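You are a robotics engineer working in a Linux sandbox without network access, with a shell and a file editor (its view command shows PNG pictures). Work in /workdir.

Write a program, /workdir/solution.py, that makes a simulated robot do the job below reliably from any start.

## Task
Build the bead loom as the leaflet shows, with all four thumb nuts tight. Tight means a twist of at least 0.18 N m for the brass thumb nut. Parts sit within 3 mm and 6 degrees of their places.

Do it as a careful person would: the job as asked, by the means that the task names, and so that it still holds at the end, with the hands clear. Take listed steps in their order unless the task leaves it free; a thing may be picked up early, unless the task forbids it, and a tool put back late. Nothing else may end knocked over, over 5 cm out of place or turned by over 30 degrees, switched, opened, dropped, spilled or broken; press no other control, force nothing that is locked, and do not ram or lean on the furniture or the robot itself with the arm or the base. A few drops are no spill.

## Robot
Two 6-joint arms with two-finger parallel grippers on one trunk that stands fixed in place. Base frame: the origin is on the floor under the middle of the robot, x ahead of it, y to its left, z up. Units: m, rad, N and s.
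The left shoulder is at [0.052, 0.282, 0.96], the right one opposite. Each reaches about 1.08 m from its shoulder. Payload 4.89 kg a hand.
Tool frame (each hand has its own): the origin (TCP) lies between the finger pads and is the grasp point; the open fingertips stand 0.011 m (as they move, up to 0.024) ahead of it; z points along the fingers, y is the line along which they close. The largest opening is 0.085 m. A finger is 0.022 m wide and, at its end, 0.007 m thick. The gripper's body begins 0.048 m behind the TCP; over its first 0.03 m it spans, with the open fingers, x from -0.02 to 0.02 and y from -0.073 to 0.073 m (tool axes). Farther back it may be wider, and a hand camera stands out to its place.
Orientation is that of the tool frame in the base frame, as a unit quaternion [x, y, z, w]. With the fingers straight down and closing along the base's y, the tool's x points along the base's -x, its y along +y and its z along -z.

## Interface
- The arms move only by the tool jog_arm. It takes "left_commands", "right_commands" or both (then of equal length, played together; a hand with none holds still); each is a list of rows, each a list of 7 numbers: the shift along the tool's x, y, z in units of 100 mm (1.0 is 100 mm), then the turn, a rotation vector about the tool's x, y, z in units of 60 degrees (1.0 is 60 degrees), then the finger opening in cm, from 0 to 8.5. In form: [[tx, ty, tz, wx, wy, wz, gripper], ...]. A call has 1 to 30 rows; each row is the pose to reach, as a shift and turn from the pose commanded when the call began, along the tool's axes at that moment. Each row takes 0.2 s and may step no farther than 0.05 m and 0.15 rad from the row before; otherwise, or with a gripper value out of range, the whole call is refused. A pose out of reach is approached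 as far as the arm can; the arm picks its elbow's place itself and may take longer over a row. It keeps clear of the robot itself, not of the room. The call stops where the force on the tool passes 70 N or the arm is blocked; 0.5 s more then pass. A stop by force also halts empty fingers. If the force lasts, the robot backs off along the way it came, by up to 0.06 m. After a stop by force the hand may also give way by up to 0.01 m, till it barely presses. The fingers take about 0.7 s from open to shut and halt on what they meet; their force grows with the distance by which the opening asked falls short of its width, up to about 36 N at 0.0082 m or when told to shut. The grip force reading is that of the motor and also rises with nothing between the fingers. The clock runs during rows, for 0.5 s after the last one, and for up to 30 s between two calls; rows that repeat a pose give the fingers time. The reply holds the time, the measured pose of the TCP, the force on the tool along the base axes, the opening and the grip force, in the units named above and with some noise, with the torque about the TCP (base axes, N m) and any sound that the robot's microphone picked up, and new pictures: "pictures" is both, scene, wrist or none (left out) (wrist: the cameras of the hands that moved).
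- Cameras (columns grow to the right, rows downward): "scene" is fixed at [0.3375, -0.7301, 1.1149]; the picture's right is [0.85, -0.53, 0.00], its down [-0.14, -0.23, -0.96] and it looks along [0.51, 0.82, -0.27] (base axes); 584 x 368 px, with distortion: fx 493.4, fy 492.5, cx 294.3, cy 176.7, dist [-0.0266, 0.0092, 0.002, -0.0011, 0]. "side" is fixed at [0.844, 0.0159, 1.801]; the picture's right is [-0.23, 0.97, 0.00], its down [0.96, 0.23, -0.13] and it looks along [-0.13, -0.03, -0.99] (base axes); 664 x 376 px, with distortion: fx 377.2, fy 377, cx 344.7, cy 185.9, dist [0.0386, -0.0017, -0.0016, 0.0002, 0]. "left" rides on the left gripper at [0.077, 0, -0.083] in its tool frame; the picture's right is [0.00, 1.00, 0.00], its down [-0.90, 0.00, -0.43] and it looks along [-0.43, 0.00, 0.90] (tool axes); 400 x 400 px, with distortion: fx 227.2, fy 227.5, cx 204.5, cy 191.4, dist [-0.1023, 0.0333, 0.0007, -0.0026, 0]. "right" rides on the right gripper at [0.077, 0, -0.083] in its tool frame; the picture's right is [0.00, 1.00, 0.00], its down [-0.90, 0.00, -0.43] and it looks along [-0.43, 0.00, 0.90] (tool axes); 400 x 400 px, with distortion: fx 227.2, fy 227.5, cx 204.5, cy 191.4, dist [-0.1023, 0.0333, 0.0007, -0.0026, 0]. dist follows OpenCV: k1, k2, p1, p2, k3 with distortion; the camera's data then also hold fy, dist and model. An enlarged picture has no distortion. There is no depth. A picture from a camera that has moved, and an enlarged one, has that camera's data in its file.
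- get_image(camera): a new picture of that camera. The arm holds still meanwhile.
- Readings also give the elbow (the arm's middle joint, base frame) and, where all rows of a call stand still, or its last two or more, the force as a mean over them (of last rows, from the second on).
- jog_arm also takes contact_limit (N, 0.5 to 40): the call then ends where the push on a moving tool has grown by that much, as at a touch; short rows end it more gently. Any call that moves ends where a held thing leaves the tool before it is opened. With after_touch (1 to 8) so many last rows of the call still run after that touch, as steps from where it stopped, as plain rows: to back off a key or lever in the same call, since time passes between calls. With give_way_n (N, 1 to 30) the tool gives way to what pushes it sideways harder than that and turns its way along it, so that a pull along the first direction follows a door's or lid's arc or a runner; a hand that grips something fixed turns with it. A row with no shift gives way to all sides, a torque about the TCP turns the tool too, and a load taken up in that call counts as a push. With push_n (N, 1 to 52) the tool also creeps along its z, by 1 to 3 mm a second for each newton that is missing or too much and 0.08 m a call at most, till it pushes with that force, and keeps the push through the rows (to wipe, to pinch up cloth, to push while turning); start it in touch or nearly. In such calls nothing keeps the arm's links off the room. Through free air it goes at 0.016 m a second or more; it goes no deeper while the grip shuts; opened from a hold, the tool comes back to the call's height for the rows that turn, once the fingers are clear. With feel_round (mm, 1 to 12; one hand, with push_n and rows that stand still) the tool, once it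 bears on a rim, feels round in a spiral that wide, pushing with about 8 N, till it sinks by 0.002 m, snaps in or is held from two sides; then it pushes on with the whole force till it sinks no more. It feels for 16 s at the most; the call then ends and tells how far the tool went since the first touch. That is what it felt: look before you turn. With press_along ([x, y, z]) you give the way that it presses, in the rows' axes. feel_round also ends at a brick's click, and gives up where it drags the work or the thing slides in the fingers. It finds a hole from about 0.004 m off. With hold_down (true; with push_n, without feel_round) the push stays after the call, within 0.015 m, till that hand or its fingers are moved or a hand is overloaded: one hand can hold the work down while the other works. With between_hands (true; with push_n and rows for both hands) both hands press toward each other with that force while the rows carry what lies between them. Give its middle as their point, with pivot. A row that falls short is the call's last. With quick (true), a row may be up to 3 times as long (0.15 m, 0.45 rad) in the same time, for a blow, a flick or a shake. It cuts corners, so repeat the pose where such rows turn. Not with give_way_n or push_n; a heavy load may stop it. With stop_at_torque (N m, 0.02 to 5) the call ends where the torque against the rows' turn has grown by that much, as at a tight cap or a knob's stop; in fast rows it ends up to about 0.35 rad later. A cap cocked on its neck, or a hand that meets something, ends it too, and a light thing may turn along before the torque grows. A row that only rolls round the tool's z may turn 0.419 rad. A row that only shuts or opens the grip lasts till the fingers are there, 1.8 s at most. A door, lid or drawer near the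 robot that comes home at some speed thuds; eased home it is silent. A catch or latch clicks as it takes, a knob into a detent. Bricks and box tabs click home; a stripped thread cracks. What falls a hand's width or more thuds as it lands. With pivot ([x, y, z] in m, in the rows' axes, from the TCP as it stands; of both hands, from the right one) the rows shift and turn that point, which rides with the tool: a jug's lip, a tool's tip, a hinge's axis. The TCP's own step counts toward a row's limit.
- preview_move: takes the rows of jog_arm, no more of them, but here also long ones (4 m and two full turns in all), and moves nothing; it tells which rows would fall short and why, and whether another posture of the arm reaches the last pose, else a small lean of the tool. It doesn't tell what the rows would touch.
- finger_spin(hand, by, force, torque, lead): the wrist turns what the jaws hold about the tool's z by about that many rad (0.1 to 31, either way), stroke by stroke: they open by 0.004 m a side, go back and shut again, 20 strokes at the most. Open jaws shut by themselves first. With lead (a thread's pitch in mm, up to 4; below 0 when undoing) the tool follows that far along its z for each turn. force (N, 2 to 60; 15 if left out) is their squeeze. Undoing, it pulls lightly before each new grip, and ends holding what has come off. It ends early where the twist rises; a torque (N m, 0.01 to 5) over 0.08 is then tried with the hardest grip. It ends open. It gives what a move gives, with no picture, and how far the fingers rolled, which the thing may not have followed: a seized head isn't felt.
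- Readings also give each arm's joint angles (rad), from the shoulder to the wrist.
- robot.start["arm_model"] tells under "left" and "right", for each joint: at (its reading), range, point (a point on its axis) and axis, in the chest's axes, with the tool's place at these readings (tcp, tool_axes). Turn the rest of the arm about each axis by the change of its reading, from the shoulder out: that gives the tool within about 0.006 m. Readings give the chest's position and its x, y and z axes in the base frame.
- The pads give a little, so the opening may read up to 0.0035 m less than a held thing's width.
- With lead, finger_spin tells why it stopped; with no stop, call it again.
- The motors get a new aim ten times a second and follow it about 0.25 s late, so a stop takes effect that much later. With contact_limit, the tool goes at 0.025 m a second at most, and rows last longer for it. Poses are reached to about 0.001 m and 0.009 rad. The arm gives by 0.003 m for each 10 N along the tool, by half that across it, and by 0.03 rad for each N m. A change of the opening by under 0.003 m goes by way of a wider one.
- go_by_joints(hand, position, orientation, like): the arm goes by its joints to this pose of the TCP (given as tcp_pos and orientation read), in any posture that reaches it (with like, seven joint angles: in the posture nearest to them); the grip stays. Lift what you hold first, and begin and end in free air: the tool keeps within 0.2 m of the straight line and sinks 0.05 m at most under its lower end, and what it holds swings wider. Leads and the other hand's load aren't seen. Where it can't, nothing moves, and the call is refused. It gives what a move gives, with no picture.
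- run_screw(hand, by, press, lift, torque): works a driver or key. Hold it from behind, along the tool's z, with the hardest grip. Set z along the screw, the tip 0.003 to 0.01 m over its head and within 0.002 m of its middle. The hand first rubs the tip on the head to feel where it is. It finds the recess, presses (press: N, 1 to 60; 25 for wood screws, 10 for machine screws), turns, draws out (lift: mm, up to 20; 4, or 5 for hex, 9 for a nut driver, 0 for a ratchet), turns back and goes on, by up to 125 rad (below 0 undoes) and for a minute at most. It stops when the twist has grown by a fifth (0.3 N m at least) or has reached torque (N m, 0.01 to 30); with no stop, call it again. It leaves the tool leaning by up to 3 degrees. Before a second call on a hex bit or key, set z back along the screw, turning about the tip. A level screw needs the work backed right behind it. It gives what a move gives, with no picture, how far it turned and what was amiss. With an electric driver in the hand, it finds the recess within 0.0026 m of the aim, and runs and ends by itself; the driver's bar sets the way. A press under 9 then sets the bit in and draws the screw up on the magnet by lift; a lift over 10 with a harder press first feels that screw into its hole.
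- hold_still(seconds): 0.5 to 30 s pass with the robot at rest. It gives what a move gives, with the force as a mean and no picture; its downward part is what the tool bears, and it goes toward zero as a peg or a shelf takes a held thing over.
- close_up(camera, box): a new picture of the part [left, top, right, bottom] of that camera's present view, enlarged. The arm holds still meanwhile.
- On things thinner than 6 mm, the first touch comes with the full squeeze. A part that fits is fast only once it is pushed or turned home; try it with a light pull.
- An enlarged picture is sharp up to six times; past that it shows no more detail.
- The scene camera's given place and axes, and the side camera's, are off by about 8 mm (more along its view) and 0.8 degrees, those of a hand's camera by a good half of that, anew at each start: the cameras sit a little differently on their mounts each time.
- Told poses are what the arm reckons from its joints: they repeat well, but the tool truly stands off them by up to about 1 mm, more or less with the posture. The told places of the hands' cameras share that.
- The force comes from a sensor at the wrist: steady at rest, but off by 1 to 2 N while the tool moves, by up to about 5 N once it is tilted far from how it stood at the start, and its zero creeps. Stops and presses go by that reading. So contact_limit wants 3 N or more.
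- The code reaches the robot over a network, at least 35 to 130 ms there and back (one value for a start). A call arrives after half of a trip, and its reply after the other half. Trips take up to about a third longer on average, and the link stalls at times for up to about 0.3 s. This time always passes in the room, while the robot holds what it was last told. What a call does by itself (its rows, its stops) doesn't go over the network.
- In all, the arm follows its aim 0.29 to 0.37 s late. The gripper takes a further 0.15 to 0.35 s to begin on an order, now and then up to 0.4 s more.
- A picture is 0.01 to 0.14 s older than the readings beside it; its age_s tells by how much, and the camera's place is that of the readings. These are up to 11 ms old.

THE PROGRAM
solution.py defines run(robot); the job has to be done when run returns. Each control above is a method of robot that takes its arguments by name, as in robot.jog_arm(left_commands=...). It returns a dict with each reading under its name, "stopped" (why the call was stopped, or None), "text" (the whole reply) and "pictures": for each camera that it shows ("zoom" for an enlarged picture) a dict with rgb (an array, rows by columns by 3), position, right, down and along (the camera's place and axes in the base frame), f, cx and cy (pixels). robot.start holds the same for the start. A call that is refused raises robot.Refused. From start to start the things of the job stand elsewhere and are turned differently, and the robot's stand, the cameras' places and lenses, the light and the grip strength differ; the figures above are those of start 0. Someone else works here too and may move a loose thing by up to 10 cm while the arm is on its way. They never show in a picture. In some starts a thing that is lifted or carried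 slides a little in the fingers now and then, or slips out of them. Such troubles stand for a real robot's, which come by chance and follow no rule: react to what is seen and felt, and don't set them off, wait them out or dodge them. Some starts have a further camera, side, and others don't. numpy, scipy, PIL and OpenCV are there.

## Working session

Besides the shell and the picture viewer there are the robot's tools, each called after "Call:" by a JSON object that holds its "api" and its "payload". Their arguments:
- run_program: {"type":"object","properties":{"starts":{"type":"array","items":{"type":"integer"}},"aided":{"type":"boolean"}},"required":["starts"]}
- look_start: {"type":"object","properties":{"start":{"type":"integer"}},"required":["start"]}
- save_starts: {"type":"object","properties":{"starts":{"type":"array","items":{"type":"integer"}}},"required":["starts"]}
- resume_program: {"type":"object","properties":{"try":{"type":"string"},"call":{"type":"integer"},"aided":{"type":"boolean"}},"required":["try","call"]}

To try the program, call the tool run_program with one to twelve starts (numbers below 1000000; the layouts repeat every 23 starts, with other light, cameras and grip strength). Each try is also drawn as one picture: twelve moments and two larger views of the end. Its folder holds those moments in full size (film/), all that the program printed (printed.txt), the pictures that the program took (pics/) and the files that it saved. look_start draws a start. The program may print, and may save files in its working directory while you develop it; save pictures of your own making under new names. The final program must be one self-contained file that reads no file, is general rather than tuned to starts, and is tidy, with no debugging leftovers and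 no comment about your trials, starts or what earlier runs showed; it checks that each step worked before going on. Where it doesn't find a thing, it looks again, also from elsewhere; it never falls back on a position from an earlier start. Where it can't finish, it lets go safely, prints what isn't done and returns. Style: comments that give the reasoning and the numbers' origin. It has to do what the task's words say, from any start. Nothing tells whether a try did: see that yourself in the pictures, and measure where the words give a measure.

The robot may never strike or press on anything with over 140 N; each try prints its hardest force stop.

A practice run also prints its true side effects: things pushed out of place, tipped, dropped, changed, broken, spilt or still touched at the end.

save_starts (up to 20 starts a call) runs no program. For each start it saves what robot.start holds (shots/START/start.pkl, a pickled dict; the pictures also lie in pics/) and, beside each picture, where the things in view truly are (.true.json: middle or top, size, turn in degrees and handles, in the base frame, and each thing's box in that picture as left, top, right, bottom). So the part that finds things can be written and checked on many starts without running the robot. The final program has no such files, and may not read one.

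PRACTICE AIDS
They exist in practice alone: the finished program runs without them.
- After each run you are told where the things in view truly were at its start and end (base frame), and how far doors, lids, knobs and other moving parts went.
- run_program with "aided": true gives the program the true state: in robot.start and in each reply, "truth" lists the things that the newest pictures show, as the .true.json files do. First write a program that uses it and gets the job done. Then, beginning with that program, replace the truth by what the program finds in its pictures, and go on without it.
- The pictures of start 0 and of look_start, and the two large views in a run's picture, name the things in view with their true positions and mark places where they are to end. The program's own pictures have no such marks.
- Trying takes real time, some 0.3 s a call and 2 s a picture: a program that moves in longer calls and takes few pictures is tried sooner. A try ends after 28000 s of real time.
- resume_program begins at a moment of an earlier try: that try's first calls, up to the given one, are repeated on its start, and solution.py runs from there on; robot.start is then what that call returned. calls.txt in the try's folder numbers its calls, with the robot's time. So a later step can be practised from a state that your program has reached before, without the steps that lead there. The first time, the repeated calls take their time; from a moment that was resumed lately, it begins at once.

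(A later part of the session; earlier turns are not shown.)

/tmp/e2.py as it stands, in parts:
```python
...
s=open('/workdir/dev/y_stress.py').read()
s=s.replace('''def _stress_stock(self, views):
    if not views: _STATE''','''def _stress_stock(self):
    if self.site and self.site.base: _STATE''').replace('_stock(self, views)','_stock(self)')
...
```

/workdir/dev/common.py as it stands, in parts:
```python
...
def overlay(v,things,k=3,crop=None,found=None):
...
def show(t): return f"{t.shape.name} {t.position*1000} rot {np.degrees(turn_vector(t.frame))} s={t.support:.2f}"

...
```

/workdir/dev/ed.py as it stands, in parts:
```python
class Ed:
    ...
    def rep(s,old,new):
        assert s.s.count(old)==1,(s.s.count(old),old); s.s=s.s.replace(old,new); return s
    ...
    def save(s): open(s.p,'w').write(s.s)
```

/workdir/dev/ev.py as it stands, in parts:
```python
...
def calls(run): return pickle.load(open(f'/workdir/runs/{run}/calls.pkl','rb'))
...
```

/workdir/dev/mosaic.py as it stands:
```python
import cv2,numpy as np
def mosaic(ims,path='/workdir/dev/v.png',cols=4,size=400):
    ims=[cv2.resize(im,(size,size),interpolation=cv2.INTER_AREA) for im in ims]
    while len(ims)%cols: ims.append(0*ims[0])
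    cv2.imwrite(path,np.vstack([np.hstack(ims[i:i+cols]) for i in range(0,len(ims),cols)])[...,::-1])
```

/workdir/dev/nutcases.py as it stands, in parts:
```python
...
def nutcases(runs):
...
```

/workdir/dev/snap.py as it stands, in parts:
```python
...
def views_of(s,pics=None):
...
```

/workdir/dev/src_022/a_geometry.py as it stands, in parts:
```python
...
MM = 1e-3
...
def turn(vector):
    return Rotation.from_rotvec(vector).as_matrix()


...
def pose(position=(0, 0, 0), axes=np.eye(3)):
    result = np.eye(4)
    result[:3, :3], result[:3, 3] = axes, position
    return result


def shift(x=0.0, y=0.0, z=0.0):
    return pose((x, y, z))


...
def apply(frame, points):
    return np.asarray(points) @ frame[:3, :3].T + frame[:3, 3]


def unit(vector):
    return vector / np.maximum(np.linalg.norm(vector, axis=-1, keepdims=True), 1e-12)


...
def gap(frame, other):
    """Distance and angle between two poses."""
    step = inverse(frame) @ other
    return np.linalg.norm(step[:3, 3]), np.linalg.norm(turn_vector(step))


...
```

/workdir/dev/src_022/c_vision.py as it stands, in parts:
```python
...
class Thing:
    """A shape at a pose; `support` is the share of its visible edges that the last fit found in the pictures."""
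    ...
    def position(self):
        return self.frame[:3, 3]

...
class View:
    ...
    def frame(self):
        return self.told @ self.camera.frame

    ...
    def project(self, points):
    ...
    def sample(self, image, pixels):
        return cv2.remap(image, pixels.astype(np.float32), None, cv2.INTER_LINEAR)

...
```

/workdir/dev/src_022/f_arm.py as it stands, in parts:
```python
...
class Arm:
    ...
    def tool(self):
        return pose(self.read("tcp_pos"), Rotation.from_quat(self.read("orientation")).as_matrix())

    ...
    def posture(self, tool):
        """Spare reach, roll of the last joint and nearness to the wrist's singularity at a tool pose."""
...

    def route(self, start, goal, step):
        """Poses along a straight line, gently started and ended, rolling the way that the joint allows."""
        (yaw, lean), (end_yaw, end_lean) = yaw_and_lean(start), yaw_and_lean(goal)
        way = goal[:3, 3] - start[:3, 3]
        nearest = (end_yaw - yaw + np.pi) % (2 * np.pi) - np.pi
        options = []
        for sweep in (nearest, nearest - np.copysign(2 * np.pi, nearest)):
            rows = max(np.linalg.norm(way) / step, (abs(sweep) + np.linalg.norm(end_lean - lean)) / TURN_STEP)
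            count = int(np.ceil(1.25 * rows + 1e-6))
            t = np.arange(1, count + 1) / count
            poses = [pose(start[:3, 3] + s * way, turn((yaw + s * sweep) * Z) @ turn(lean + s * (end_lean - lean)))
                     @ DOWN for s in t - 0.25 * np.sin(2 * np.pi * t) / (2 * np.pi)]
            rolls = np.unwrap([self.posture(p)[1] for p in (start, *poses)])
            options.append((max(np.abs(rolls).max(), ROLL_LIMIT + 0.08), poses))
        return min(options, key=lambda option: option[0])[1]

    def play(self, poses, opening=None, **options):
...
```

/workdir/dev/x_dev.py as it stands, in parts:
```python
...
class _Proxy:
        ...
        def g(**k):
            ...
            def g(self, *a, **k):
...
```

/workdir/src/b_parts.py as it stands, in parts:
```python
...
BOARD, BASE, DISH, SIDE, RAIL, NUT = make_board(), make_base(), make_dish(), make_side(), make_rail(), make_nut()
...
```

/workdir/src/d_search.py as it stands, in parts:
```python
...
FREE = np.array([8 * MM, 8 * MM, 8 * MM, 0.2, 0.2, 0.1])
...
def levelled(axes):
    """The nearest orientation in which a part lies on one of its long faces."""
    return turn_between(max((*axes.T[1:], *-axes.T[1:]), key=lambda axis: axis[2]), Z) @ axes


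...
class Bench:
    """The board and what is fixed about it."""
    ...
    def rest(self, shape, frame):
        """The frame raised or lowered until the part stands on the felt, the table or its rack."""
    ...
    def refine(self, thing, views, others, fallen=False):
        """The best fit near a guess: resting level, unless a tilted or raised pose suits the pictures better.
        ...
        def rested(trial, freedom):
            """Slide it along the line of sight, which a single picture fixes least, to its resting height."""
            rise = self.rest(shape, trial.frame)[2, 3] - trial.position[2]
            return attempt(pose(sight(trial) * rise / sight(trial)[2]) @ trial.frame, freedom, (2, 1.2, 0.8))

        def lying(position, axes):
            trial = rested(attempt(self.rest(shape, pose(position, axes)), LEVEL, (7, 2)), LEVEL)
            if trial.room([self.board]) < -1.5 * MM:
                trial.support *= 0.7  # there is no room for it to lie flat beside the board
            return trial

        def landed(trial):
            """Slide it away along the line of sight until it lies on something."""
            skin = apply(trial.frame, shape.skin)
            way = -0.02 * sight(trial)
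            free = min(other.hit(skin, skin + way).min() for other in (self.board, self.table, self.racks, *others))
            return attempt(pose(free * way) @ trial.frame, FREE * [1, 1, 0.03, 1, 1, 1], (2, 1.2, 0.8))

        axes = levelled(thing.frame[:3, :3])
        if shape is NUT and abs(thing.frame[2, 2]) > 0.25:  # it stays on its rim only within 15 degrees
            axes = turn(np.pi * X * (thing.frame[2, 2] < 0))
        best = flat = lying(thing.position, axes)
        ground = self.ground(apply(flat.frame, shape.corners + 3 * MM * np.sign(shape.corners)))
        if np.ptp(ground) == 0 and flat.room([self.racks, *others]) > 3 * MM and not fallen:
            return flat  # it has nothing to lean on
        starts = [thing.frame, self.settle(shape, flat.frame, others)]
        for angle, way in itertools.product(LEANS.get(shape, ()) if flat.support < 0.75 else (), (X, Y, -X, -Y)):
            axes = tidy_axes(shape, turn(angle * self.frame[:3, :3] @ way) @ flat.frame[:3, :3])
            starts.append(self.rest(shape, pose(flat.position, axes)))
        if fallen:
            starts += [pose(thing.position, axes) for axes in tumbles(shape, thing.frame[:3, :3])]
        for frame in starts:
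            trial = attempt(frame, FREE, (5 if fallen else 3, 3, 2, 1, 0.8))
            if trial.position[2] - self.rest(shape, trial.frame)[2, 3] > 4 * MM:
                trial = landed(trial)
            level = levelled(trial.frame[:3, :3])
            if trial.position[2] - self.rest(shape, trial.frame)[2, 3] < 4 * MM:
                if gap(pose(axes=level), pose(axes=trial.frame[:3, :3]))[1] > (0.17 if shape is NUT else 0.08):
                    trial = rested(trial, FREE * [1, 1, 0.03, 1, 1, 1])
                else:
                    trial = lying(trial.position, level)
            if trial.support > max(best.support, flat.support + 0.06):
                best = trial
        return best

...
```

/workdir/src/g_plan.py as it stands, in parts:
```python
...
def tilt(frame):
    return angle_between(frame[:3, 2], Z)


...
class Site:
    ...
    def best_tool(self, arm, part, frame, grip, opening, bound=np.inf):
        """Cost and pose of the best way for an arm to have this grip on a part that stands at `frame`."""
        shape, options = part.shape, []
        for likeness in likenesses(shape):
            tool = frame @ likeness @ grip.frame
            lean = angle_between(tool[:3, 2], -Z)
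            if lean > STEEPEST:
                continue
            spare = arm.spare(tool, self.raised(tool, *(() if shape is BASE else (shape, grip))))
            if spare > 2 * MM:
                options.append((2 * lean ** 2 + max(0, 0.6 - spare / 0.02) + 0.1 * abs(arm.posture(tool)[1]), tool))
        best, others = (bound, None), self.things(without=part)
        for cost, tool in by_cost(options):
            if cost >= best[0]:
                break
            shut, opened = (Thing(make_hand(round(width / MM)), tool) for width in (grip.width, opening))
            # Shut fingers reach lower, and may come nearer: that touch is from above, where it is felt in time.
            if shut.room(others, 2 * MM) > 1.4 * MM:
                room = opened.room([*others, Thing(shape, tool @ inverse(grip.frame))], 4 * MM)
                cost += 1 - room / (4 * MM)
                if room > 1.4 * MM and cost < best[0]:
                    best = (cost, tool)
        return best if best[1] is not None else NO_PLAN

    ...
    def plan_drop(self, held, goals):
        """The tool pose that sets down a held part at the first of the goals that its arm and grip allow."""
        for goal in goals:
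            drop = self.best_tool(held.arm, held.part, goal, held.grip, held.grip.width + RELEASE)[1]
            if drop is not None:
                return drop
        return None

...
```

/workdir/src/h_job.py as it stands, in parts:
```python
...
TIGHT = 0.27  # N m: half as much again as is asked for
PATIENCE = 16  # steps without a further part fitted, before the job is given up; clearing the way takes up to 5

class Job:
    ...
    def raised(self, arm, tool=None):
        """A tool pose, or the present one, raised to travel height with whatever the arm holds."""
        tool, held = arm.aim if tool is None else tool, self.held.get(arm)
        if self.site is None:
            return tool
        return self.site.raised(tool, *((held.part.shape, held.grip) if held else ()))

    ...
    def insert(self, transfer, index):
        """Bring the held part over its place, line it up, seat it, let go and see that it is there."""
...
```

View /workdir/runs/024_start14/film.png

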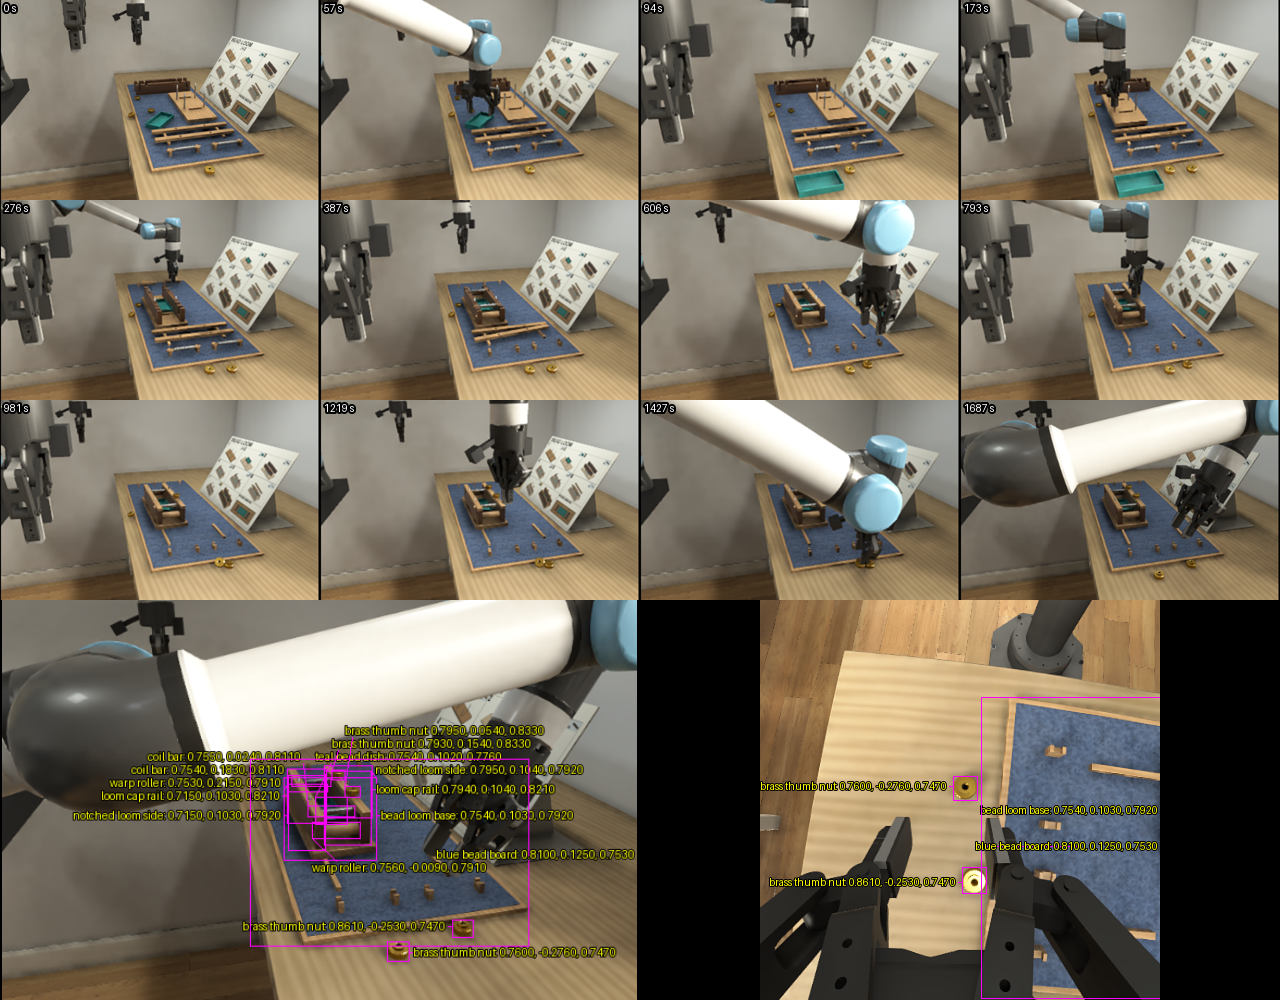

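```bash
cd /workdir; awk '/#99 /{f=1} f' runs/024_start14/log.txt | grep -v "get_image\|> survey" | cut -c1-190 | awk '/> take_stock/{s=1} /> find_parts/{s=0} !s' | head -50; python3 - <<'E'
import pickle,numpy as np
C=pickle.load(open('/workdir/runs/024_start14/calls.pkl','rb'))
for i in range(128,142):
    m,a,r=C[i]
    if m=='jog_arm': print(i,r['right_joint angles'],r['right_orientation'],r['text'][:230].replace('\n',' ') if i>134 else '')
E
```

```text
      #99 t=1584.0 R 1rows  [ 821.7 -271.   767.2] F [0.3 0.2 0.6] Tz -0.010 w 35.5 j 2.54 
      !! the fingers did not close squarely on the nut
    !! the fingers did not close squarely on the nut
  !! the fingers did not close squarely on the nut
> free_hands
  #100 t=1585.9 R 6rows  [ 806.6 -285.5  870.8] F [ 1.4 -0.1  0.4] Tz 0.090 w 35.5 j 2.52 
  #101 t=1592.8 R 30rows  [ 468.8 -416.3 1006.3] F [ 1.  -1.6  2.4] Tz 0.010 w 35.5 j -0.26 
  #102 t=1593.9 R 2rows  [ 459.8 -419.9 1009.4] F [ 0.2 -1.5  1.6] Tz 0.010 w 35.5 j -0.34 
  > find_parts .
    > sits_in 11 . = 0.0322 
    > sits_in 12 . = 0.0249 
  < find_parts = True 
    nut@[ 833.8 -254.4  747.5] yaw 11.5 tilt 0.0 s=0.71 err [-2.2  4.6  0.5] true yaw 101.0 tilt 180
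    nut@[ 858.3 -248.9  747.5] yaw 0.5 tilt 0.0 s=0.73 err [-2.7  4.1  0.5] true yaw 90.0 tilt 180
TRUTH ok brass thumb nut [ 861. -253.  747.] on base [-358.1 -100.1   -3.5] 90.0 180 [0.74, 0.754] d 4.9
TRUTH ok brass thumb nut [ 836. -259.  747.] on base [-363.6  -75.    -3.5] 101.0 180 [0.74, 0.754] d 5.1
> clear_away . no nut was found that can be taken
  > nudge [right nut@[ 833.8 -254.4  747.5] yaw 11.5 tilt 0.0 s=0.71 err [-2.2  4.6  0.5] true yaw 101.0 tilt 180 cost 0.00 lean 0.00]
    #124 t=1640.3 R 13rows  [ 833.8 -254.7  797.7] F [ 1.2 -1.3  2.4] Tz 0.020 w 0.0 j 0.10 
    > sight right nut@[ 833.8 -254.4  747.5] yaw 11.5 tilt 0.0 s=0.71 err [-2.2  4.6  0.5] true yaw 101.0 tilt 180
      #125 t=None close_up {'camera': 'right', 'box': [132, 147, 250, 265]}
    < sight = T[ 835.3 -258.9  747.5]/1.7/0.0 err [-0.7  0.1  0.5] true yaw 101.0 tilt 180
> clear_away . no nut was found that can be taken
  > relocate [right nut@[ 835.3 -258.9  747.5] yaw 1.7 tilt 180.0 s=0.71 err [-0.7  0.1  0.5] true yaw 101.0 tilt 180 cost 1.20 lean 0.60]
    > fetch [right nut@[ 835.3 -258.9  747.5] yaw 1.7 tilt 180.0 s=0.71 err [-0.7  0.1  0.5] true yaw 101.0 tilt 180 cost 1.20 lean 0.60]
      #126 t=1646.8 R 20rows  [ 810.7 -273.6  790. ] F [ 1.2 -0.7  1.5] Tz 0.090 w 31.9 j -0.56 
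      > sight right nut@[ 835.3 -258.9  747.5] yaw 1.7 tilt 180.0 s=0.71 err [-0.7  0.1  0.5] true yaw 101.0 tilt 180
        #127 t=None close_up {'camera': 'right', 'box': [131, 146, 249, 263]}
      < sight = T[ 835.7 -258.5  747.5]/-1.9/0.0 err [-0.3  0.5  0.5] true yaw 101.0 tilt 180
      #128 t=1648.2 R 2rows  [ 818.2 -269.1  777.3] F [ 0.4 -0.5  1.1] Tz 0.050 w 31.9 j -0.55 
      > take [right nut@[ 835.7 -258.5  747.5] yaw -1.9 tilt 180.0 s=0.71 err [-0.3  0.5  0.5] true yaw 101.0 tilt 180 cost 1.20 lean 0.60] T[ 824.4 -265.5  767.6]/-148.3/34.4
        #129 t=1649.8 R 4rows {'contact_limit': 4} [ 824.1 -265.7  767.7] F [ 0.6 -0.6  1.5] Tz 0.070 w 31.9 j -0.55 
        #130 t=1651.3 R 1rows  [ 824.1 -265.7  767.8] F [ 1.1 -0.4  1.5] Tz 0.090 w 25.2 j -0.55 
      #131 t=1652.7 R 3rows  [ 824.1 -265.9  779.6] F [ 1.9 -0.6  1.2] Tz 0.090 w 25.2 j -0.55 
    < fetch = True 
    > set_down right T[ 746.7 -275.4  767.6]/180.0/34.4
      #132 t=1655.5 R 10rows  [ 746.7 -275.7  875.3] F [ 0.6 -0.5  1.4] Tz 0.030 w 25.2 j 0.02 
      #133 t=1660.4 R 21rows {'contact_limit': 4} [ 746.6 -275.2  773.5] F [ 1.2 -1.1  1.8] Tz 0.100 w 25.2 j 0.02 
      #134 t=1662.3 R 6rows {'contact_limit': 4} [ 746.7 -275.1  768. ] F [ 0.5 -1.2  2. ] Tz 0.100 w 25.2 j 0.02 STOP stopped in row 6 (right hand): the force on the tool changed by as muc
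      #135 t=1663.6 R 1rows  [ 746.8 -275.2  768.2] F [ 1.5 -0.5  1.6] Tz 0.030 w 34.8 j 0.02 
      #136 t=1665.7 R 6rows  [ 732.3 -274.9  872.9] F [ 1.4 -0.7  1.6] Tz 0.030 w 35.2 j 0.02 
      > sight right nut@[ 760.3 -275.4  747.3] yaw -0.0 tilt 180.0 s=0.71 err [0.3 0.6 0.3] true yaw 69.0 tilt 180
        #137 t=None close_up {'camera': 'right', 'box': [150, 75, 238, 163]}
      < sight = T[ 760.2 -275.1  747.5]/3.5/0.0 err [0.2 0.9 0.5] true yaw 69.0 tilt 180
> fetch [right nut@[ 858.3 -248.9  747.5] yaw 0.5 tilt 0.0 s=0.73 err [-2.7  4.1  0.5] true yaw 90.0 tilt 180 cost 0.00 lean 0.00]
  #138 t=1672.5 R 27rows  [ 858.6 -249.   795.8] F [ 0.6 -0.9  2.2] Tz 0.010 w 42.0 j -1.53 
  > sight right nut@[ 858.3 -248.9  747.5] yaw 0.5 tilt 0.0 s=0.73 err [-2.7  4.1  0.5] true yaw 90.0 tilt 180
    #139 t=None close_up {'camera': 'right', 'box': [131, 148, 250, 267]}
  < sight = T[ 860.9 -253.5  747.5]/7.4/0.0 err [-0.1 -0.5  0.5] true yaw 90.0 tilt 180
< fetch = False 
128 [-0.086, 0.833, 0.0, 1.681, 3.019, 1.227, -0.55] [-0.261, 0.919, 0.081, 0.285] 
129 [-0.08, 0.86, 0.0, 1.658, 3.025, 1.23, -0.545] [-0.261, 0.919, 0.08, 0.286] 
130 [-0.08, 0.86, 0.0, 1.658, 3.025, 1.23, -0.545] [-0.261, 0.919, 0.081, 0.285] 
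131 [-0.08, 0.838, 0.0, 1.66, 3.005, 1.23, -0.545] [-0.261, 0.919, 0.08, 0.286] 
132 [0.019, 0.552, 0.0, 1.909, 3.067, 1.58, 0.017] [0.001, 0.954, 0.001, 0.298] 
133 [0.019, 0.764, 0.0, 1.915, 3.285, 1.58, 0.017] [0.001, 0.954, 0.001, 0.298] 
134 [0.019, 0.778, 0.0, 1.913, 3.297, 1.58, 0.017] [0.0, 0.954, 0.001, 0.298] 
135 [0.019, 0.775, 0.0, 1.909, 3.279, 1.583, 0.016] [-0.001, 0.956, -0.001, 0.294] t: 1663.6 left_tcp_pos: [0.46, 0.4201, 1.0095] left_orientation: [-0.001, 1.0, 0.0, -0.002] left_contact_force: [-0.2, 0.8, -0.1] left_mean force: [-0.15, 0.7, -0.09] left_torque: [-0.13, -0.05, 0.03] left_grip_width: 0.0 left_gri
136 [0.021, 0.532, 0.0, 1.948, 3.075, 1.585, 0.017] [-0.001, 0.956, -0.001, 0.294] t: 1665.7 left_tcp_pos: [0.4601, 0.42, 1.0095] left_orientation: [-0.001, 1.0, 0.0, -0.002] left_contact_force: [0.1, 0.1, -0.2] left_torque: [-0.02, -0.01, 0.03] left_grip_width: 0.0 left_grip_force: 17.6 left_joint angles: [-0.3
138 [0.047, 0.967, 0.0, 1.033, 1.998, 1.573, -1.527] [0.708, -0.706, 0.0, 0.001] t: 1672.5 left_tcp_pos: [0.4601, 0.42, 1.0095] left_orientation: [-0.001, 1.0, 0.0, -0.002] left_contact_force: [-0.3, 0.1, -0.1] left_torque: [-0.03, -0.04, 0.03] left_grip_width: 0.0 left_grip_force: 18.1 left_joint angles: [-0.
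140 [0.031, 1.353, 0.0, 0.021, 0.817, 1.642, -0.108] [-0.078, 0.958, -0.024, -0.276] t: 1678.1 left_tcp_pos: [0.4601, 0.42, 1.0095] left_orientation: [-0.001, 1.0, 0.0, -0.002] left_contact_force: [-0.3, 0.5, 0.0] left_torque: [-0.08, -0.05, 0.03] left_grip_width: 0.0 left_grip_force: 17.9 left_joint angles: [-0.3
141 [0.019, 1.335, 0.0, 0.061, 0.82, 1.611, -0.089] [-0.057, 0.957, -0.009, -0.285] t: 1679.2 left_tcp_pos: [0.46, 0.4201, 1.0095] left_orientation: [-0.001, 1.0, 0.0, -0.002] left_contact_force: [0.1, -0.1, -0.2] left_torque: [0.0, 0.02, 0.03] left_grip_width: 0.0 left_grip_force: 17.5 left_joint angles: [-0.34,
```

```bash
cd /workdir; tail -32 runs/024_start14/log.txt | cut -c1-210; python3 - <<'E'
import pickle,numpy as np
C=pickle.load(open('/workdir/runs/024_start14/calls.pkl','rb'))
for i in range(140,144):
    m,a,r=C[i]
    if m=='jog_arm': print(i,r['right_joint angles'],r['text'][-420:].replace('\n',' '))
print(C[0][1]['origin']['arm_model']['right']['range'])
E
```

```text
  < sight = T[ 860.9 -253.5  747.5]/7.4/0.0 err [-0.1 -0.5  0.5] true yaw 90.0 tilt 180
< fetch = False 
> relocate [right nut@[ 760.2 -275.1  747.5] yaw 3.5 tilt 180.0 s=0.71 err [0.2 0.9 0.5] true yaw 69.0 tilt 180 cost 1.42 lean 0.92]
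  > fetch [right nut@[ 760.2 -275.1  747.5] yaw 3.5 tilt 180.0 s=0.71 err [0.2 0.9 0.5] true yaw 69.0 tilt 180 cost 1.42 lean 0.92]
    #140 t=1678.1 R 30rows  [ 812.2 -279.1  870.4] F [ 1.3 -2.   1.8] Tz -0.150 w 42.0 j -0.11 
    #141 t=1679.2 R 8rows  [ 809.2 -281.9  869.5] F [ 1.1 -1.7  1.6] Tz -0.100 w 42.0 j -0.09 
    !! the right arm did not arrive
  !! the right arm did not arrive
> free_hands
  #142 t=1680.2 R 2rows  [ 808.8 -282.   871.4] F [ 1.  -2.4  1.8] Tz -0.180 w 42.0 j -0.09 
  !! the right arm did not arrive
> free_hands
  #143 t=1681.1 R 2rows  [ 810.  -282.   874.8] F [ 1.  -2.1  2.5] Tz -0.140 w 42.0 j -0.08 
  !! the right arm did not arrive
> free_hands
  #144 t=1682.1 R 2rows  [ 809.9 -282.   876.7] F [ 0.5 -1.6  2.2] Tz -0.110 w 42.0 j -0.08 
  !! the right arm did not arrive
> free_hands
  #145 t=1683.0 R 2rows  [ 810.6 -281.3  878.8] F [ 0.4 -1.9  2.6] Tz -0.140 w 42.0 j -0.09 
  !! the right arm did not arrive
> free_hands
  #146 t=1684.1 R 2rows  [ 811.1 -281.7  881.3] F [ 0.4 -1.3  2.5] Tz -0.090 w 42.0 j -0.09 
  !! the right arm did not arrive
> free_hands
  #147 t=1685.1 R 2rows  [ 811.5 -281.9  883.5] F [ 0.4 -1.6  2. ] Tz -0.110 w 42.0 j -0.09 
  !! the right arm did not arrive
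> free_hands
  #148 t=1686.0 R 2rows  [ 811.4 -281.9  886.4] F [ 0.7 -1.8  1.7] Tz -0.120 w 42.0 j -0.09 
  !! the right arm did not arrive
> free_hands
  #149 t=1687.0 R 2rows  [ 812.4 -282.1  888.5] F [ 0.3 -1.9  0.8] Tz -0.120 w 42.0 j -0.08 
  !! the right arm did not arrive
140 [0.031, 1.353, 0.0, 0.021, 0.817, 1.642, -0.108] ight_joint angles: [0.031, 1.353, 0.0, 0.021, 0.817, 1.642, -0.108] right_elbow: [0.475, -0.4, 1.0522] right hand out of reach, approached as far as the arm can: row 22 (row 22: joint 3 at its end (1 is at the shoulder); short by 0.002 m and 0.087 rad) right joints allow a turn about the tool's z of: [3.142, -2.793] chest position: [-0.0001, 0.0, 0.9598] chest axes: [[1.0, 0.0, 0.0], [0.0, 1.0, 0.0], [0.0, 0.0, 1.0]]
141 [0.019, 1.335, 0.0, 0.061, 0.82, 1.611, -0.089] ht_joint angles: [0.019, 1.335, 0.0, 0.061, 0.82, 1.611, -0.089] right_elbow: [0.473, -0.4052, 1.0588] right hand out of reach, approached as far as the arm can: row 2 (row 2: joint 3 at its end (1 is at the shoulder); short by 0.003 m and 0.07 rad) right joints allow a turn about the tool's z of: [3.142, -2.967] chest position: [0.0, 0.0, 0.9598] chest axes: [[1.0, 0.0, -0.0001], [0.0, 1.0, 0.0], [0.0001, 0.0, 1.0]]
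142 [0.019, 1.342, 0.0, 0.044, 0.81, 1.611, -0.089] right_joint angles: [0.019, 1.342, 0.0, 0.044, 0.81, 1.611, -0.089] right_elbow: [0.4741, -0.4048, 1.0559] right hand out of reach, approached as far as the arm can: row 1 (row 1: joint 3 at its end (1 is at the shoulder); short by 0.023 m and 0.0 rad) right joints allow a turn about the tool's z of: [3.142, -2.967] chest position: [-0.0001, 0.0, 0.9598] chest axes: [[1.0, 0.0, 0.0], [0.0, 1.0, 0.0], [0.0, 0.0, 1.0]]
143 [0.017, 1.342, 0.0, 0.031, 0.806, 1.609, -0.082] right_joint angles: [0.017, 1.342, 0.0, 0.031, 0.806, 1.609, -0.082] right_elbow: [0.474, -0.4061, 1.0561] right hand out of reach, approached as far as the arm can: row 1 (row 1: joint 3 at its end (1 is at the shoulder); short by 0.023 m and 0.0 rad) right joints allow a turn about the tool's z of: [3.142, -2.967] chest position: [-0.0001, 0.0, 0.9598] chest axes: [[1.0, 0.0, 0.0], [0.0, 1.0, 0.0], [0.0, 0.0, 1.0]]
[[-2.96706, 2.96706], [-1.65806, 1.95477], [0.0, 0.0], [0.03491, 2.86234], [-1.15192, 4.76475], [-2.96706, 2.96706], [-3.05433, 3.05433]]
```

```bash
cd /workdir/dev; cat snap.py; cat t4.py | head -40; sed -n 20,40p common.py
```

```text
# helpers for the surveys of stress runs
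from common import *
import ev
from cases import unpack
def stocks(run):
    """(snapshot, picture call numbers, truth) for each take_stock([]) of a run"""
    C=ev.calls(run); out=[]
    snaps=C[0][1].get('snaps',[])
    for k,s in enumerate(snaps):
        end=snaps[k+1]['call'] if k+1<len(snaps) else len(C)-1
        pics=[]; seen={}
        for n in range(s['call']+1,end+1):
            m,a,r=C[n]
            if isinstance(r,str): continue
            if m=='get_image':
                last=[q for mm,aa,q in C[:n] if not isinstance(q,str) and a['camera']+'_tcp_pos' in q][-1]
                if last[a['camera']+'_tcp_pos'][2]<0.88: break
                pics.append(n)
                for t in r.get('truth') or []: seen[t['name'],tuple(t['centre'])]=t
            elif m=='close_up' or 'contact_limit' in a: break
        out.append(dict(s,run=run,pics=pics,truth=list(seen.values()),k=k))
    return out
def views_of(s,pics=None):
    C=ev.calls(s['run']); cams={}
    for name,a in zip(('left','right'),s['arms']):
        cams[name]=Camera(); cams[name].frame,cams[name].felt=a['cam'].copy(),a['felt']
    V=[]
    for n in pics or s['pics']:
        v=ev._vw(s['run'],n); name=C[n][1]['camera']; v.camera=cams[name]
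        last=[q for mm,aa,q in C[:n] if not isinstance(q,str) and name+'_tcp_pos' in q][-1]
        v.hands=[Thing(make_hand(round(last[name+'_grip_width']*1000)),pose(last[name+'_tcp_pos'],Rotation.from_quat(last[name+'_orientation']).as_matrix()))]
        V.append(v)
    return V
from nutcases import *
N=nutcases(sys.argv[1:])
for run,n,v,t,s,TT in N:
    b=Bench(s['bench']); p=np.array(t['centre'])
    if p[2]>0.8: continue
    others=[Thing(NUT,pose(o['centre'],turn(np.pi*X*(o['tilt']>90)))) for o in TT if 'nut' in o['name'] and o is not t]
    R=[]
    for face in (1,-1):
        r=b.refine(Thing(NUT,pose(p,np.diag([1,face,face]))),[v],others); R.append(r)
    ok=(R[1].support>R[0].support)==(t['tilt']>90)
    print(run[-7:],n,t['tilt'],' | '.join('%.2f t%.0f %s'%(r.support,np.degrees(tilt(r.frame)),np.round((r.position-p)*1000,1)) for r in R),'' if ok else 'WRONG')
def overlay(v,things,k=3,crop=None,found=None):
    im=cv2.resize(v.rgb,None,fx=k,fy=k,interpolation=cv2.INTER_CUBIC)
    for t in things:
        P,_,o=t.shape.edges_from(apply(inverse(t.frame),v.frame[:3,3]))
        W=apply(t.frame,P); s=v.shows(W,things+v.hands if t.shape.name!='pads' else [])
        for (u,w),oo in zip((v.project(W[s])+0.5)*k-0.5,o[s]):
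            cv2.circle(im,(int(u*16),int(w*16)),int(16*1.1),(255,0,0) if oo.any() else (0,255,0),-1,cv2.LINE_AA,4)
    if crop: im=im[crop[1]*k:crop[3]*k,crop[0]*k:crop[2]*k]
    return im
def show(t): return f"{t.shape.name} {t.position*1000} rot {np.degrees(turn_vector(t.frame))} s={t.support:.2f}"

def truths(S):
    T=[]
    for s in S:
        for t in s['truth']:
            th=from_truth(t)
            if th and th.shape is not BOARD and not any(o.shape is th.shape and np.linalg.norm(o.position-th.position)<0.01 for o in T):
                th.tilt=t['tilt'] if th.shape not in(ROLLER,COIL) else 0
                if th.shape is SIDE and th.tilt>80: th.frame=th.frame@spin(X,np.pi/2)
                T.append(th)
    rails=[t for t in T if t.shape is RAIL]
```

```bash
cd /workdir; cat > /tmp/e.py <<'E'
import sys; sys.path.insert(0,'/workdir/dev')
from ed import Ed
Ed('d_search.py').rep('''            level = levelled(trial.frame[:3, :3])
            if trial.position[2] - self.rest(shape, trial.frame)[2, 3] < 4 * MM:
                if gap(pose(axes=level), pose(axes=trial.frame[:3, :3]))[1] > (0.17 if shape is NUT else 0.08):
                    trial = rested(trial, FREE * [1, 1, 0.03, 1, 1, 1])
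                else:
                    trial = lying(trial.position, level)
''','''            if trial.position[2] - self.rest(shape, trial.frame)[2, 3] < 4 * MM:
                trial = grounded(trial)
''').rep('''        axes = levelled(thing.frame[:3, :3])
        if shape is NUT and abs''','''        def grounded(trial):
            """Fit its tilt and the resting height that goes with it in turn; a slight tilt counts as none."""
            for _ in range(3):
                level = levelled(trial.frame[:3, :3])
                if gap(pose(axes=level), pose(axes=trial.frame[:3, :3]))[1] < (0.17 if shape is NUT else 0.08):
                    return lying(trial.position, level)
                trial = rested(trial, FREE * [1, 1, 0.03, 1, 1, 1])
            return trial

        axes = levelled(thing.frame[:3, :3])
        if shape is NUT and abs''').save()
Ed('f_arm.py').rep('''    def route(self, start, goal, step):
''','''    def within_reach(self, tool):
        """The tool pose, drawn in toward the shoulder at its height if it is too far out."""
        inward = unit((self.shoulder - tool[:3, 3]) * [1, 1, 0])
        return pose(1.3 * max(0, MM - self.posture(tool)[0]) * inward) @ tool

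    def route(self, start, goal, step):
''').save()
E
python3 /tmp/e.py; cat dev/nutcases.py; cat dev/t5.py; cat dev/ev1.py
```

```text
# the close-ups of loose nuts, with the truth
from snap import *
def nutcases(runs):
    out=[]
    for run in runs:
        C=ev.calls(run); snaps=C[0][1].get('snaps')
        if not snaps: continue
        s=dict(snaps[-1],run=run)
        for n,(m,a,r) in enumerate(C):
            if m!='close_up': continue
            last=[q for mm,aa,q in C[:n] if not isinstance(q,str) and a['camera']+'_tcp_pos' in q][-1]
            if last[a['camera']+'_grip_width']>0.02 and last[a['camera']+'_grip_width']<0.03: continue
            v=views_of(s,[n])[0]
            T=[t for t in r.get('truth') or [] if 'nut' in t['name']]
            if not T: continue
            t=min(T,key=lambda t:np.linalg.norm(v.project(np.array(t['centre']))-v.size/2))
            if np.linalg.norm(v.project(np.array(t['centre']))-v.size/2)<0.15*v.size[0]: out.append((run,n,v,t,s,r['truth']))
    return out
if __name__=='__main__':
    N=nutcases(['023_start14','023_start18']); ims=[]
    print([(n,t['tilt']) for _,n,v,t,*_ in N])
    pick=[c for c in N if c[3]['tilt']>170][:6]+[c for c in N if 90<c[3]['tilt']<170][:2]+[c for c in N if c[3]['tilt']<5][::3][:7]
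    for run,n,v,t,*_ in pick:
        im=cv2.resize(v.rgb,(260,260)); cv2.putText(im,f"{run[-2:]} {n} {t['tilt']}",(3,14),0,0.5,(255,255,0),1); ims.append(im)
    ims+=[0*ims[0]]*(-len(ims)%5)
    cv2.imwrite('dev/v.png',np.vstack([np.hstack(ims[i:i+5]) for i in range(0,len(ims),5)])[...,::-1])
from nutcases import *
import os
def feat(v,f):
    if (v.eye-f[:3,3])@f[:3,2]<0: f=f@shift(z=4*MM)@spin(X,np.pi)
    a=np.linspace(0,2*np.pi,24,False)[:,None,None]; r=np.arange(5,10.1,0.5)[:,None]*MM
    P=apply(f,r*(np.cos(a)*X+np.sin(a)*Y)+7*MM*Z)
    L=v.sample(np.ascontiguousarray(v.colours[...,2]),v.project(P))
    d=np.abs(L[:,2:]-L[:,:-2]).max(axis=1)
    return np.percentile(d,[30,50,70,85]),d.mean()
if not os.path.exists('/tmp/nc.pkl'):
  out=[]
  for run,n,v,t,s,TT in nutcases(['023_start14','023_start18','023_start16','019_start6','019_start10']):
    b=Bench(s['bench']); p=np.array(t['centre'])
    if p[2]>0.8: continue
    others=[Thing(NUT,pose(o['centre'],turn(np.pi*X*(o['tilt']>90)))) for o in TT if 'nut' in o['name'] and o is not t]
    R=[b.refine(Thing(NUT,pose(p,np.diag([1,face,face]))),[v],others) for face in (1,-1)]
    out.append((run,n,t['tilt'],s,[(r.frame,r.support) for r in R]))
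  pickle.dump(out,open('/tmp/nc.pkl','wb'))
for run,n,tl,s,R in sorted(pickle.load(open('/tmp/nc.pkl','rb')),key=lambda c:c[2]):
    v=views_of(s,[n])[0]
    print(run[-2:],n,tl,' | '.join('%.2f %s %.2f'%(su,*feat(v,f)) for f,su in R))
from ev import *
import collections
R=collections.defaultdict(list)
for c in cases('refine',*sys.argv[1:]):
    t0=time.time(); r=Bench(c['bench']).refine(TH(c['thing']),VW(c),[TH(o) for o in c['others']]); e=err(c,r)
    if e is None: continue
    R[r.shape.name].append(np.r_[np.abs(e),r.support,time.time()-t0])
    if np.abs(e[:3]).max()>2.5 or abs(e[3])>2 or r.support<0.6 or (abs(e[4])>4 and r.shape not in (ROLLER,COIL)): print(c['run'],c['n'],r.shape.name,e,'s=%.2f'%r.support,'%.1fs'%(time.time()-t0))
for k,v in R.items(): print(k,len(v),np.median(v,axis=0))
```

```bash
cd /workdir; cat > /tmp/e.py <<'E'
import sys; sys.path.insert(0,'/workdir/dev')
from ed import Ed
Ed('f_arm.py').rep('''        return min(options, key=lambda option: option[0])[1]
''','''        poses = min(options, key=lambda option: option[0])[1]
        if step > 0.02 and any(self.posture(tool)[0] < 0 for tool in poses):  # a leaning hand swings the wrist out
            return self.route(start, goal, 0.02)
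        return [self.within_reach(tool) for tool in poses]
''').rep('''        for goal in goals:
            if not np.allclose''','''        for goal in map(self.within_reach, goals):
            if not np.allclose''').save()
Ed('g_plan.py').rep('''            spare = arm.spare(tool, self.raised(tool, *(() if shape is BASE else (shape, grip))))
''','''            lifted = self.raised(tool, *(() if shape is BASE else (shape, grip)))
            spare = arm.spare(tool, lifted, self.raised(tool @ shift(z=-0.035)))  # the last: drawn back from the part
''').save()
Ed('h_job.py').rep('PATIENCE = 16','PATIENCE = 24').rep('clearing the way takes up to 5','turning a nut over takes 6').save()
E
python3 /tmp/e.py; cd dev; cat > t7.py <<'E'
from snap import *
run='024_start14'; C=ev.calls(run); s=dict(C[0][1]['snaps'][-1],run=run); b=Bench(s['bench'])
for n,p,o in ((61,(830.1,-263.4,747.5),(854.8,-252.9,747.5)),(95,(833,-259.8,747.5),(857,-250.7,747.5))):
    v=views_of(s,[n])[0]; r=b.refine(Thing(NUT,pose(np.array(p)*MM,turn(np.pi*X))),[v],[Thing(NUT,pose(np.array(o)*MM))]); print(show(r),[t['centre'] for t in C[n][2].get('truth') or [] if 'nut' in t['name']])
    cv2.imwrite(f'v{n}.png',overlay(v,[r],1)[...,::-1])
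cv2.imwrite('v.png',np.hstack([cv2.resize(cv2.imread(f'v{n}.png'),(500,500)) for n in (61,95)]))
E
python3 t7.py; timeout 300 python3 ev1.py 016 017 018 | tail -7
```

```text
side 14 [0.61 0.4  0.55 0.17 0.   0.85 0.19]
dish 11 [0.64 0.76 0.32 0.11 0.   0.82 0.29]
nut 26 [0.75 0.31 0.55 0.   0.   0.86 0.13]
base 8 [0.39 0.35 0.44 0.19 0.   0.81 0.11]
roller 8 [0.73 0.18 0.44 0.07 0.   0.78 0.18]
coil bar 14 [0.9  0.41 0.78 0.08 0.   0.76 0.25]
rail 6 [0.67 0.57 0.55 0.05 0.   0.91 0.17]Traceback (most recent call last):
  File "/workdir/dev/t7.py", line 4, in <module>
    v=views_of(s,[n])[0]; r=b.refine(Thing(NUT,pose(np.array(p)*MM,turn(np.pi*X))),[v],[Thing(NUT,pose(np.array(o)*MM))]); print(show(r),[t['centre'] for t in C[n][2].get('truth') or [] if 'nut' in t['name']])
      ~~~~~~~~^^^^^^^
  File "/workdir/dev/snap.py", line 29, in views_of
    v=ev._vw(s['run'],n); name=C[n][1]['camera']; v.camera=cams[name]
  File "/workdir/dev/ev.py", line 14, in _vw
    v.told=tool(last)@inverse(tool(C[0][2]))@View(unpack(C[0][2])['pictures'][name]).told
                                                  ~~~~~~~~~~~~~~~~~~~~~~~~~~~^^^^^^
KeyError: 'right'
```

View /workdir/dev/v.png

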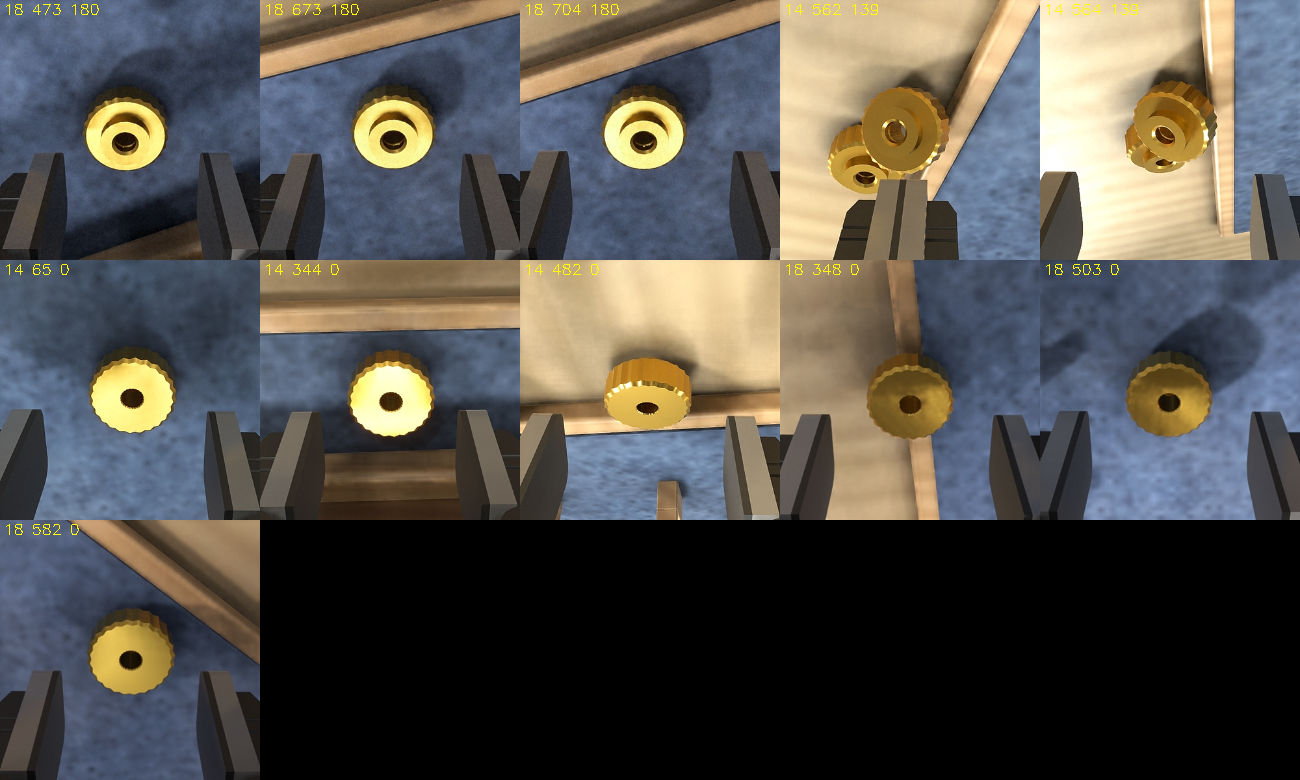

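```bash
cd /workdir/dev; sed -i "s/v.told=tool(last)@inverse(tool(C\[0\]\[2\]))@View(unpack(C\[0\]\[2\])/O=C[0][1].get('origin',C[0][2]); v.told=tool(last)@inverse(tool(O))@View(unpack(O)/" ev.py; python3 t7.py
```

```text
nut [ 830.11 -264.64  750.63] rot [  93.95 -148.57   -9.61] s=0.78 []
nut [ 832.82 -260.79  747.5 ] rot [ 136.43 -117.42   -0.  ] s=0.75 []
```

View /workdir/dev/v.png

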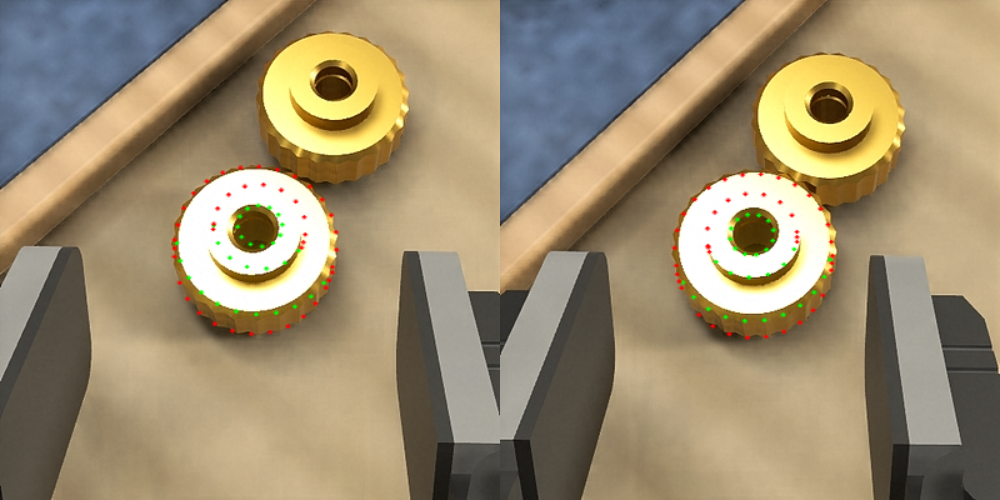

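```bash
cd /workdir/dev; cat > t8.py <<'E'
from nutcases import *
N=[c for c in nutcases(['023_start14','023_start18','024_start14']) if c[3]['tilt']>175 or c[3]['tilt']<1]
ims=[]
for run,n,v,t,s,TT in N:
    b=Bench(s['bench']); p=np.array(t['centre']); up=t['tilt']<1
    if p[2]>0.8: continue
    r=b.refine(Thing(NUT,pose(p,turn(np.pi*X*(not up)))),[v],[])
    # radial profile of edge strength on the planes
    def rad(z,r0,r1,mask=None):
        a=np.linspace(0,2*np.pi,72,False)[:,None,None]; rr=np.arange(r0,r1,0.1)[:,None]
        P=apply(r.frame,(rr*(np.cos(a)*X+np.sin(a)*Y)+z*Z)*MM)
        L=v.sample(v.image,v.project(P)); g=np.linalg.norm(L[:,2:]-L[:,:-2],axis=2)
        e=rr[1:-1,0][g.argmax(axis=1)]
        return np.round(np.percentile(e,[25,50,75]),1)
    print(run[-11:],n,'up' if up else 'DOWN','s%.2f t%.0f'%(r.support,np.degrees(tilt(r.frame))),np.round((r.position-p)*1000,1),*( (rad(7,11,15),rad(7,2,5)) if up else (rad(-3,11,15),rad(-7,5.5,9),rad(-7,2,5))))
E
python3 t8.py
```

```text
023_start14 65 up s0.92 t0 [-0.3 -0.2  0.5] [11.9 12.1 12.3] [3.3 3.4 3.7]
023_start14 75 up s0.67 t0 [0.1 0.2 0.5] [11.8 12.2 12.5] [3.2 3.4 3.8]
023_start14 313 up s0.76 t0 [0.3 0.7 0.5] [12.1 12.5 12.8] [3.1 3.3 3.6]
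023_start14 344 up s0.82 t0 [0.6 0.4 0.5] [11.9 12.1 12.4] [3.3 3.4 3.6]
023_start14 375 up s0.84 t0 [0.6 0.4 0.5] [11.9 12.1 12.3] [3.3 3.5 3.6]
023_start14 410 up s0.84 t0 [0.2 0.  0.5] [11.9 12.2 12.4] [3.3 3.4 3.6]
023_start14 482 up s0.81 t0 [-0.3 -0.1  0.5] [12.1 12.6 13.7] [3.1 3.2 3.4]
023_start14 525 up s0.80 t0 [0.7 0.9 0.5] [11.8 12.  12.3] [3.3 3.5 3.8]
023_start14 527 up s0.80 t0 [-0.   1.   0.5] [11.9 12.1 12.2] [3.3 3.5 3.6]
023_start18 348 up s0.88 t0 [ 0.2 -0.1  0.1] [12.2 12.6 13.1] [3.2 3.3 3.3]
023_start18 378 up s0.78 t0 [-0.5 -0.3  0.1] [11.8 12.  12.2] [3.3 3.4 3.6]
023_start18 442 up s0.82 t0 [ 0.  -0.5  0.1] [11.9 12.  12.3] [3.3 3.5 3.7]
023_start18 473 DOWN s0.74 t180 [ 0.5 -0.5  0.1] [11.6 12.  12.4] [7.4 8.  8.5] [3.6 4.  4.4]
023_start18 503 up s0.87 t0 [-0.5 -0.3  0.1] [12.4 12.7 13.2] [3.2 3.3 3.4]
023_start18 513 up s0.81 t0 [-0.3  1.2  0.1] [11.8 12.  12.3] [3.2 3.5 3.8]
023_start18 516 up s0.86 t0 [-0.3 -0.   0.1] [12.3 12.6 13.2] [3.1 3.4 3.8]
023_start18 582 up s0.84 t0 [-0.4  0.1  0.1] [11.9 12.1 12.4] [3.3 3.4 3.6]
023_start18 612 up s0.87 t0 [-0.2  0.3  0.1] [12.  12.2 12.5] [3.2 3.4 3.6]
023_start18 673 DOWN s0.70 t180 [0.6 0.3 0.1] [11.7 12.  12.4] [7.5 7.9 8.1] [3.6 4.  4.4]
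023_start18 704 DOWN s0.75 t180 [0.5 0.6 0.1] [11.7 12.  12.4] [7.1 7.3 7.9] [3.6 4.  4.3]
024_start14 125 DOWN s0.86 t180 [-0.6  0.2  0.5] [11.6 12.  12.8] [6.9 7.1 7.7] [2.6 3.4 3.7]
024_start14 127 DOWN s0.81 t180 [-0.5  0.7  0.5] [12.1 12.4 13.1] [7.3 7.5 7.7] [3.7 3.9 4.2]
024_start14 137 DOWN s0.69 t180 [0.  0.9 0.5] [11.9 12.2 12.4] [7.3 7.6 8.2] [3.1 3.9 4.2]
024_start14 139 DOWN s0.85 t180 [-0.6 -0.8  0.5] [11.7 12.2 12.5] [6.9 7.  7.3] [3.4 3.7 4.1]
```

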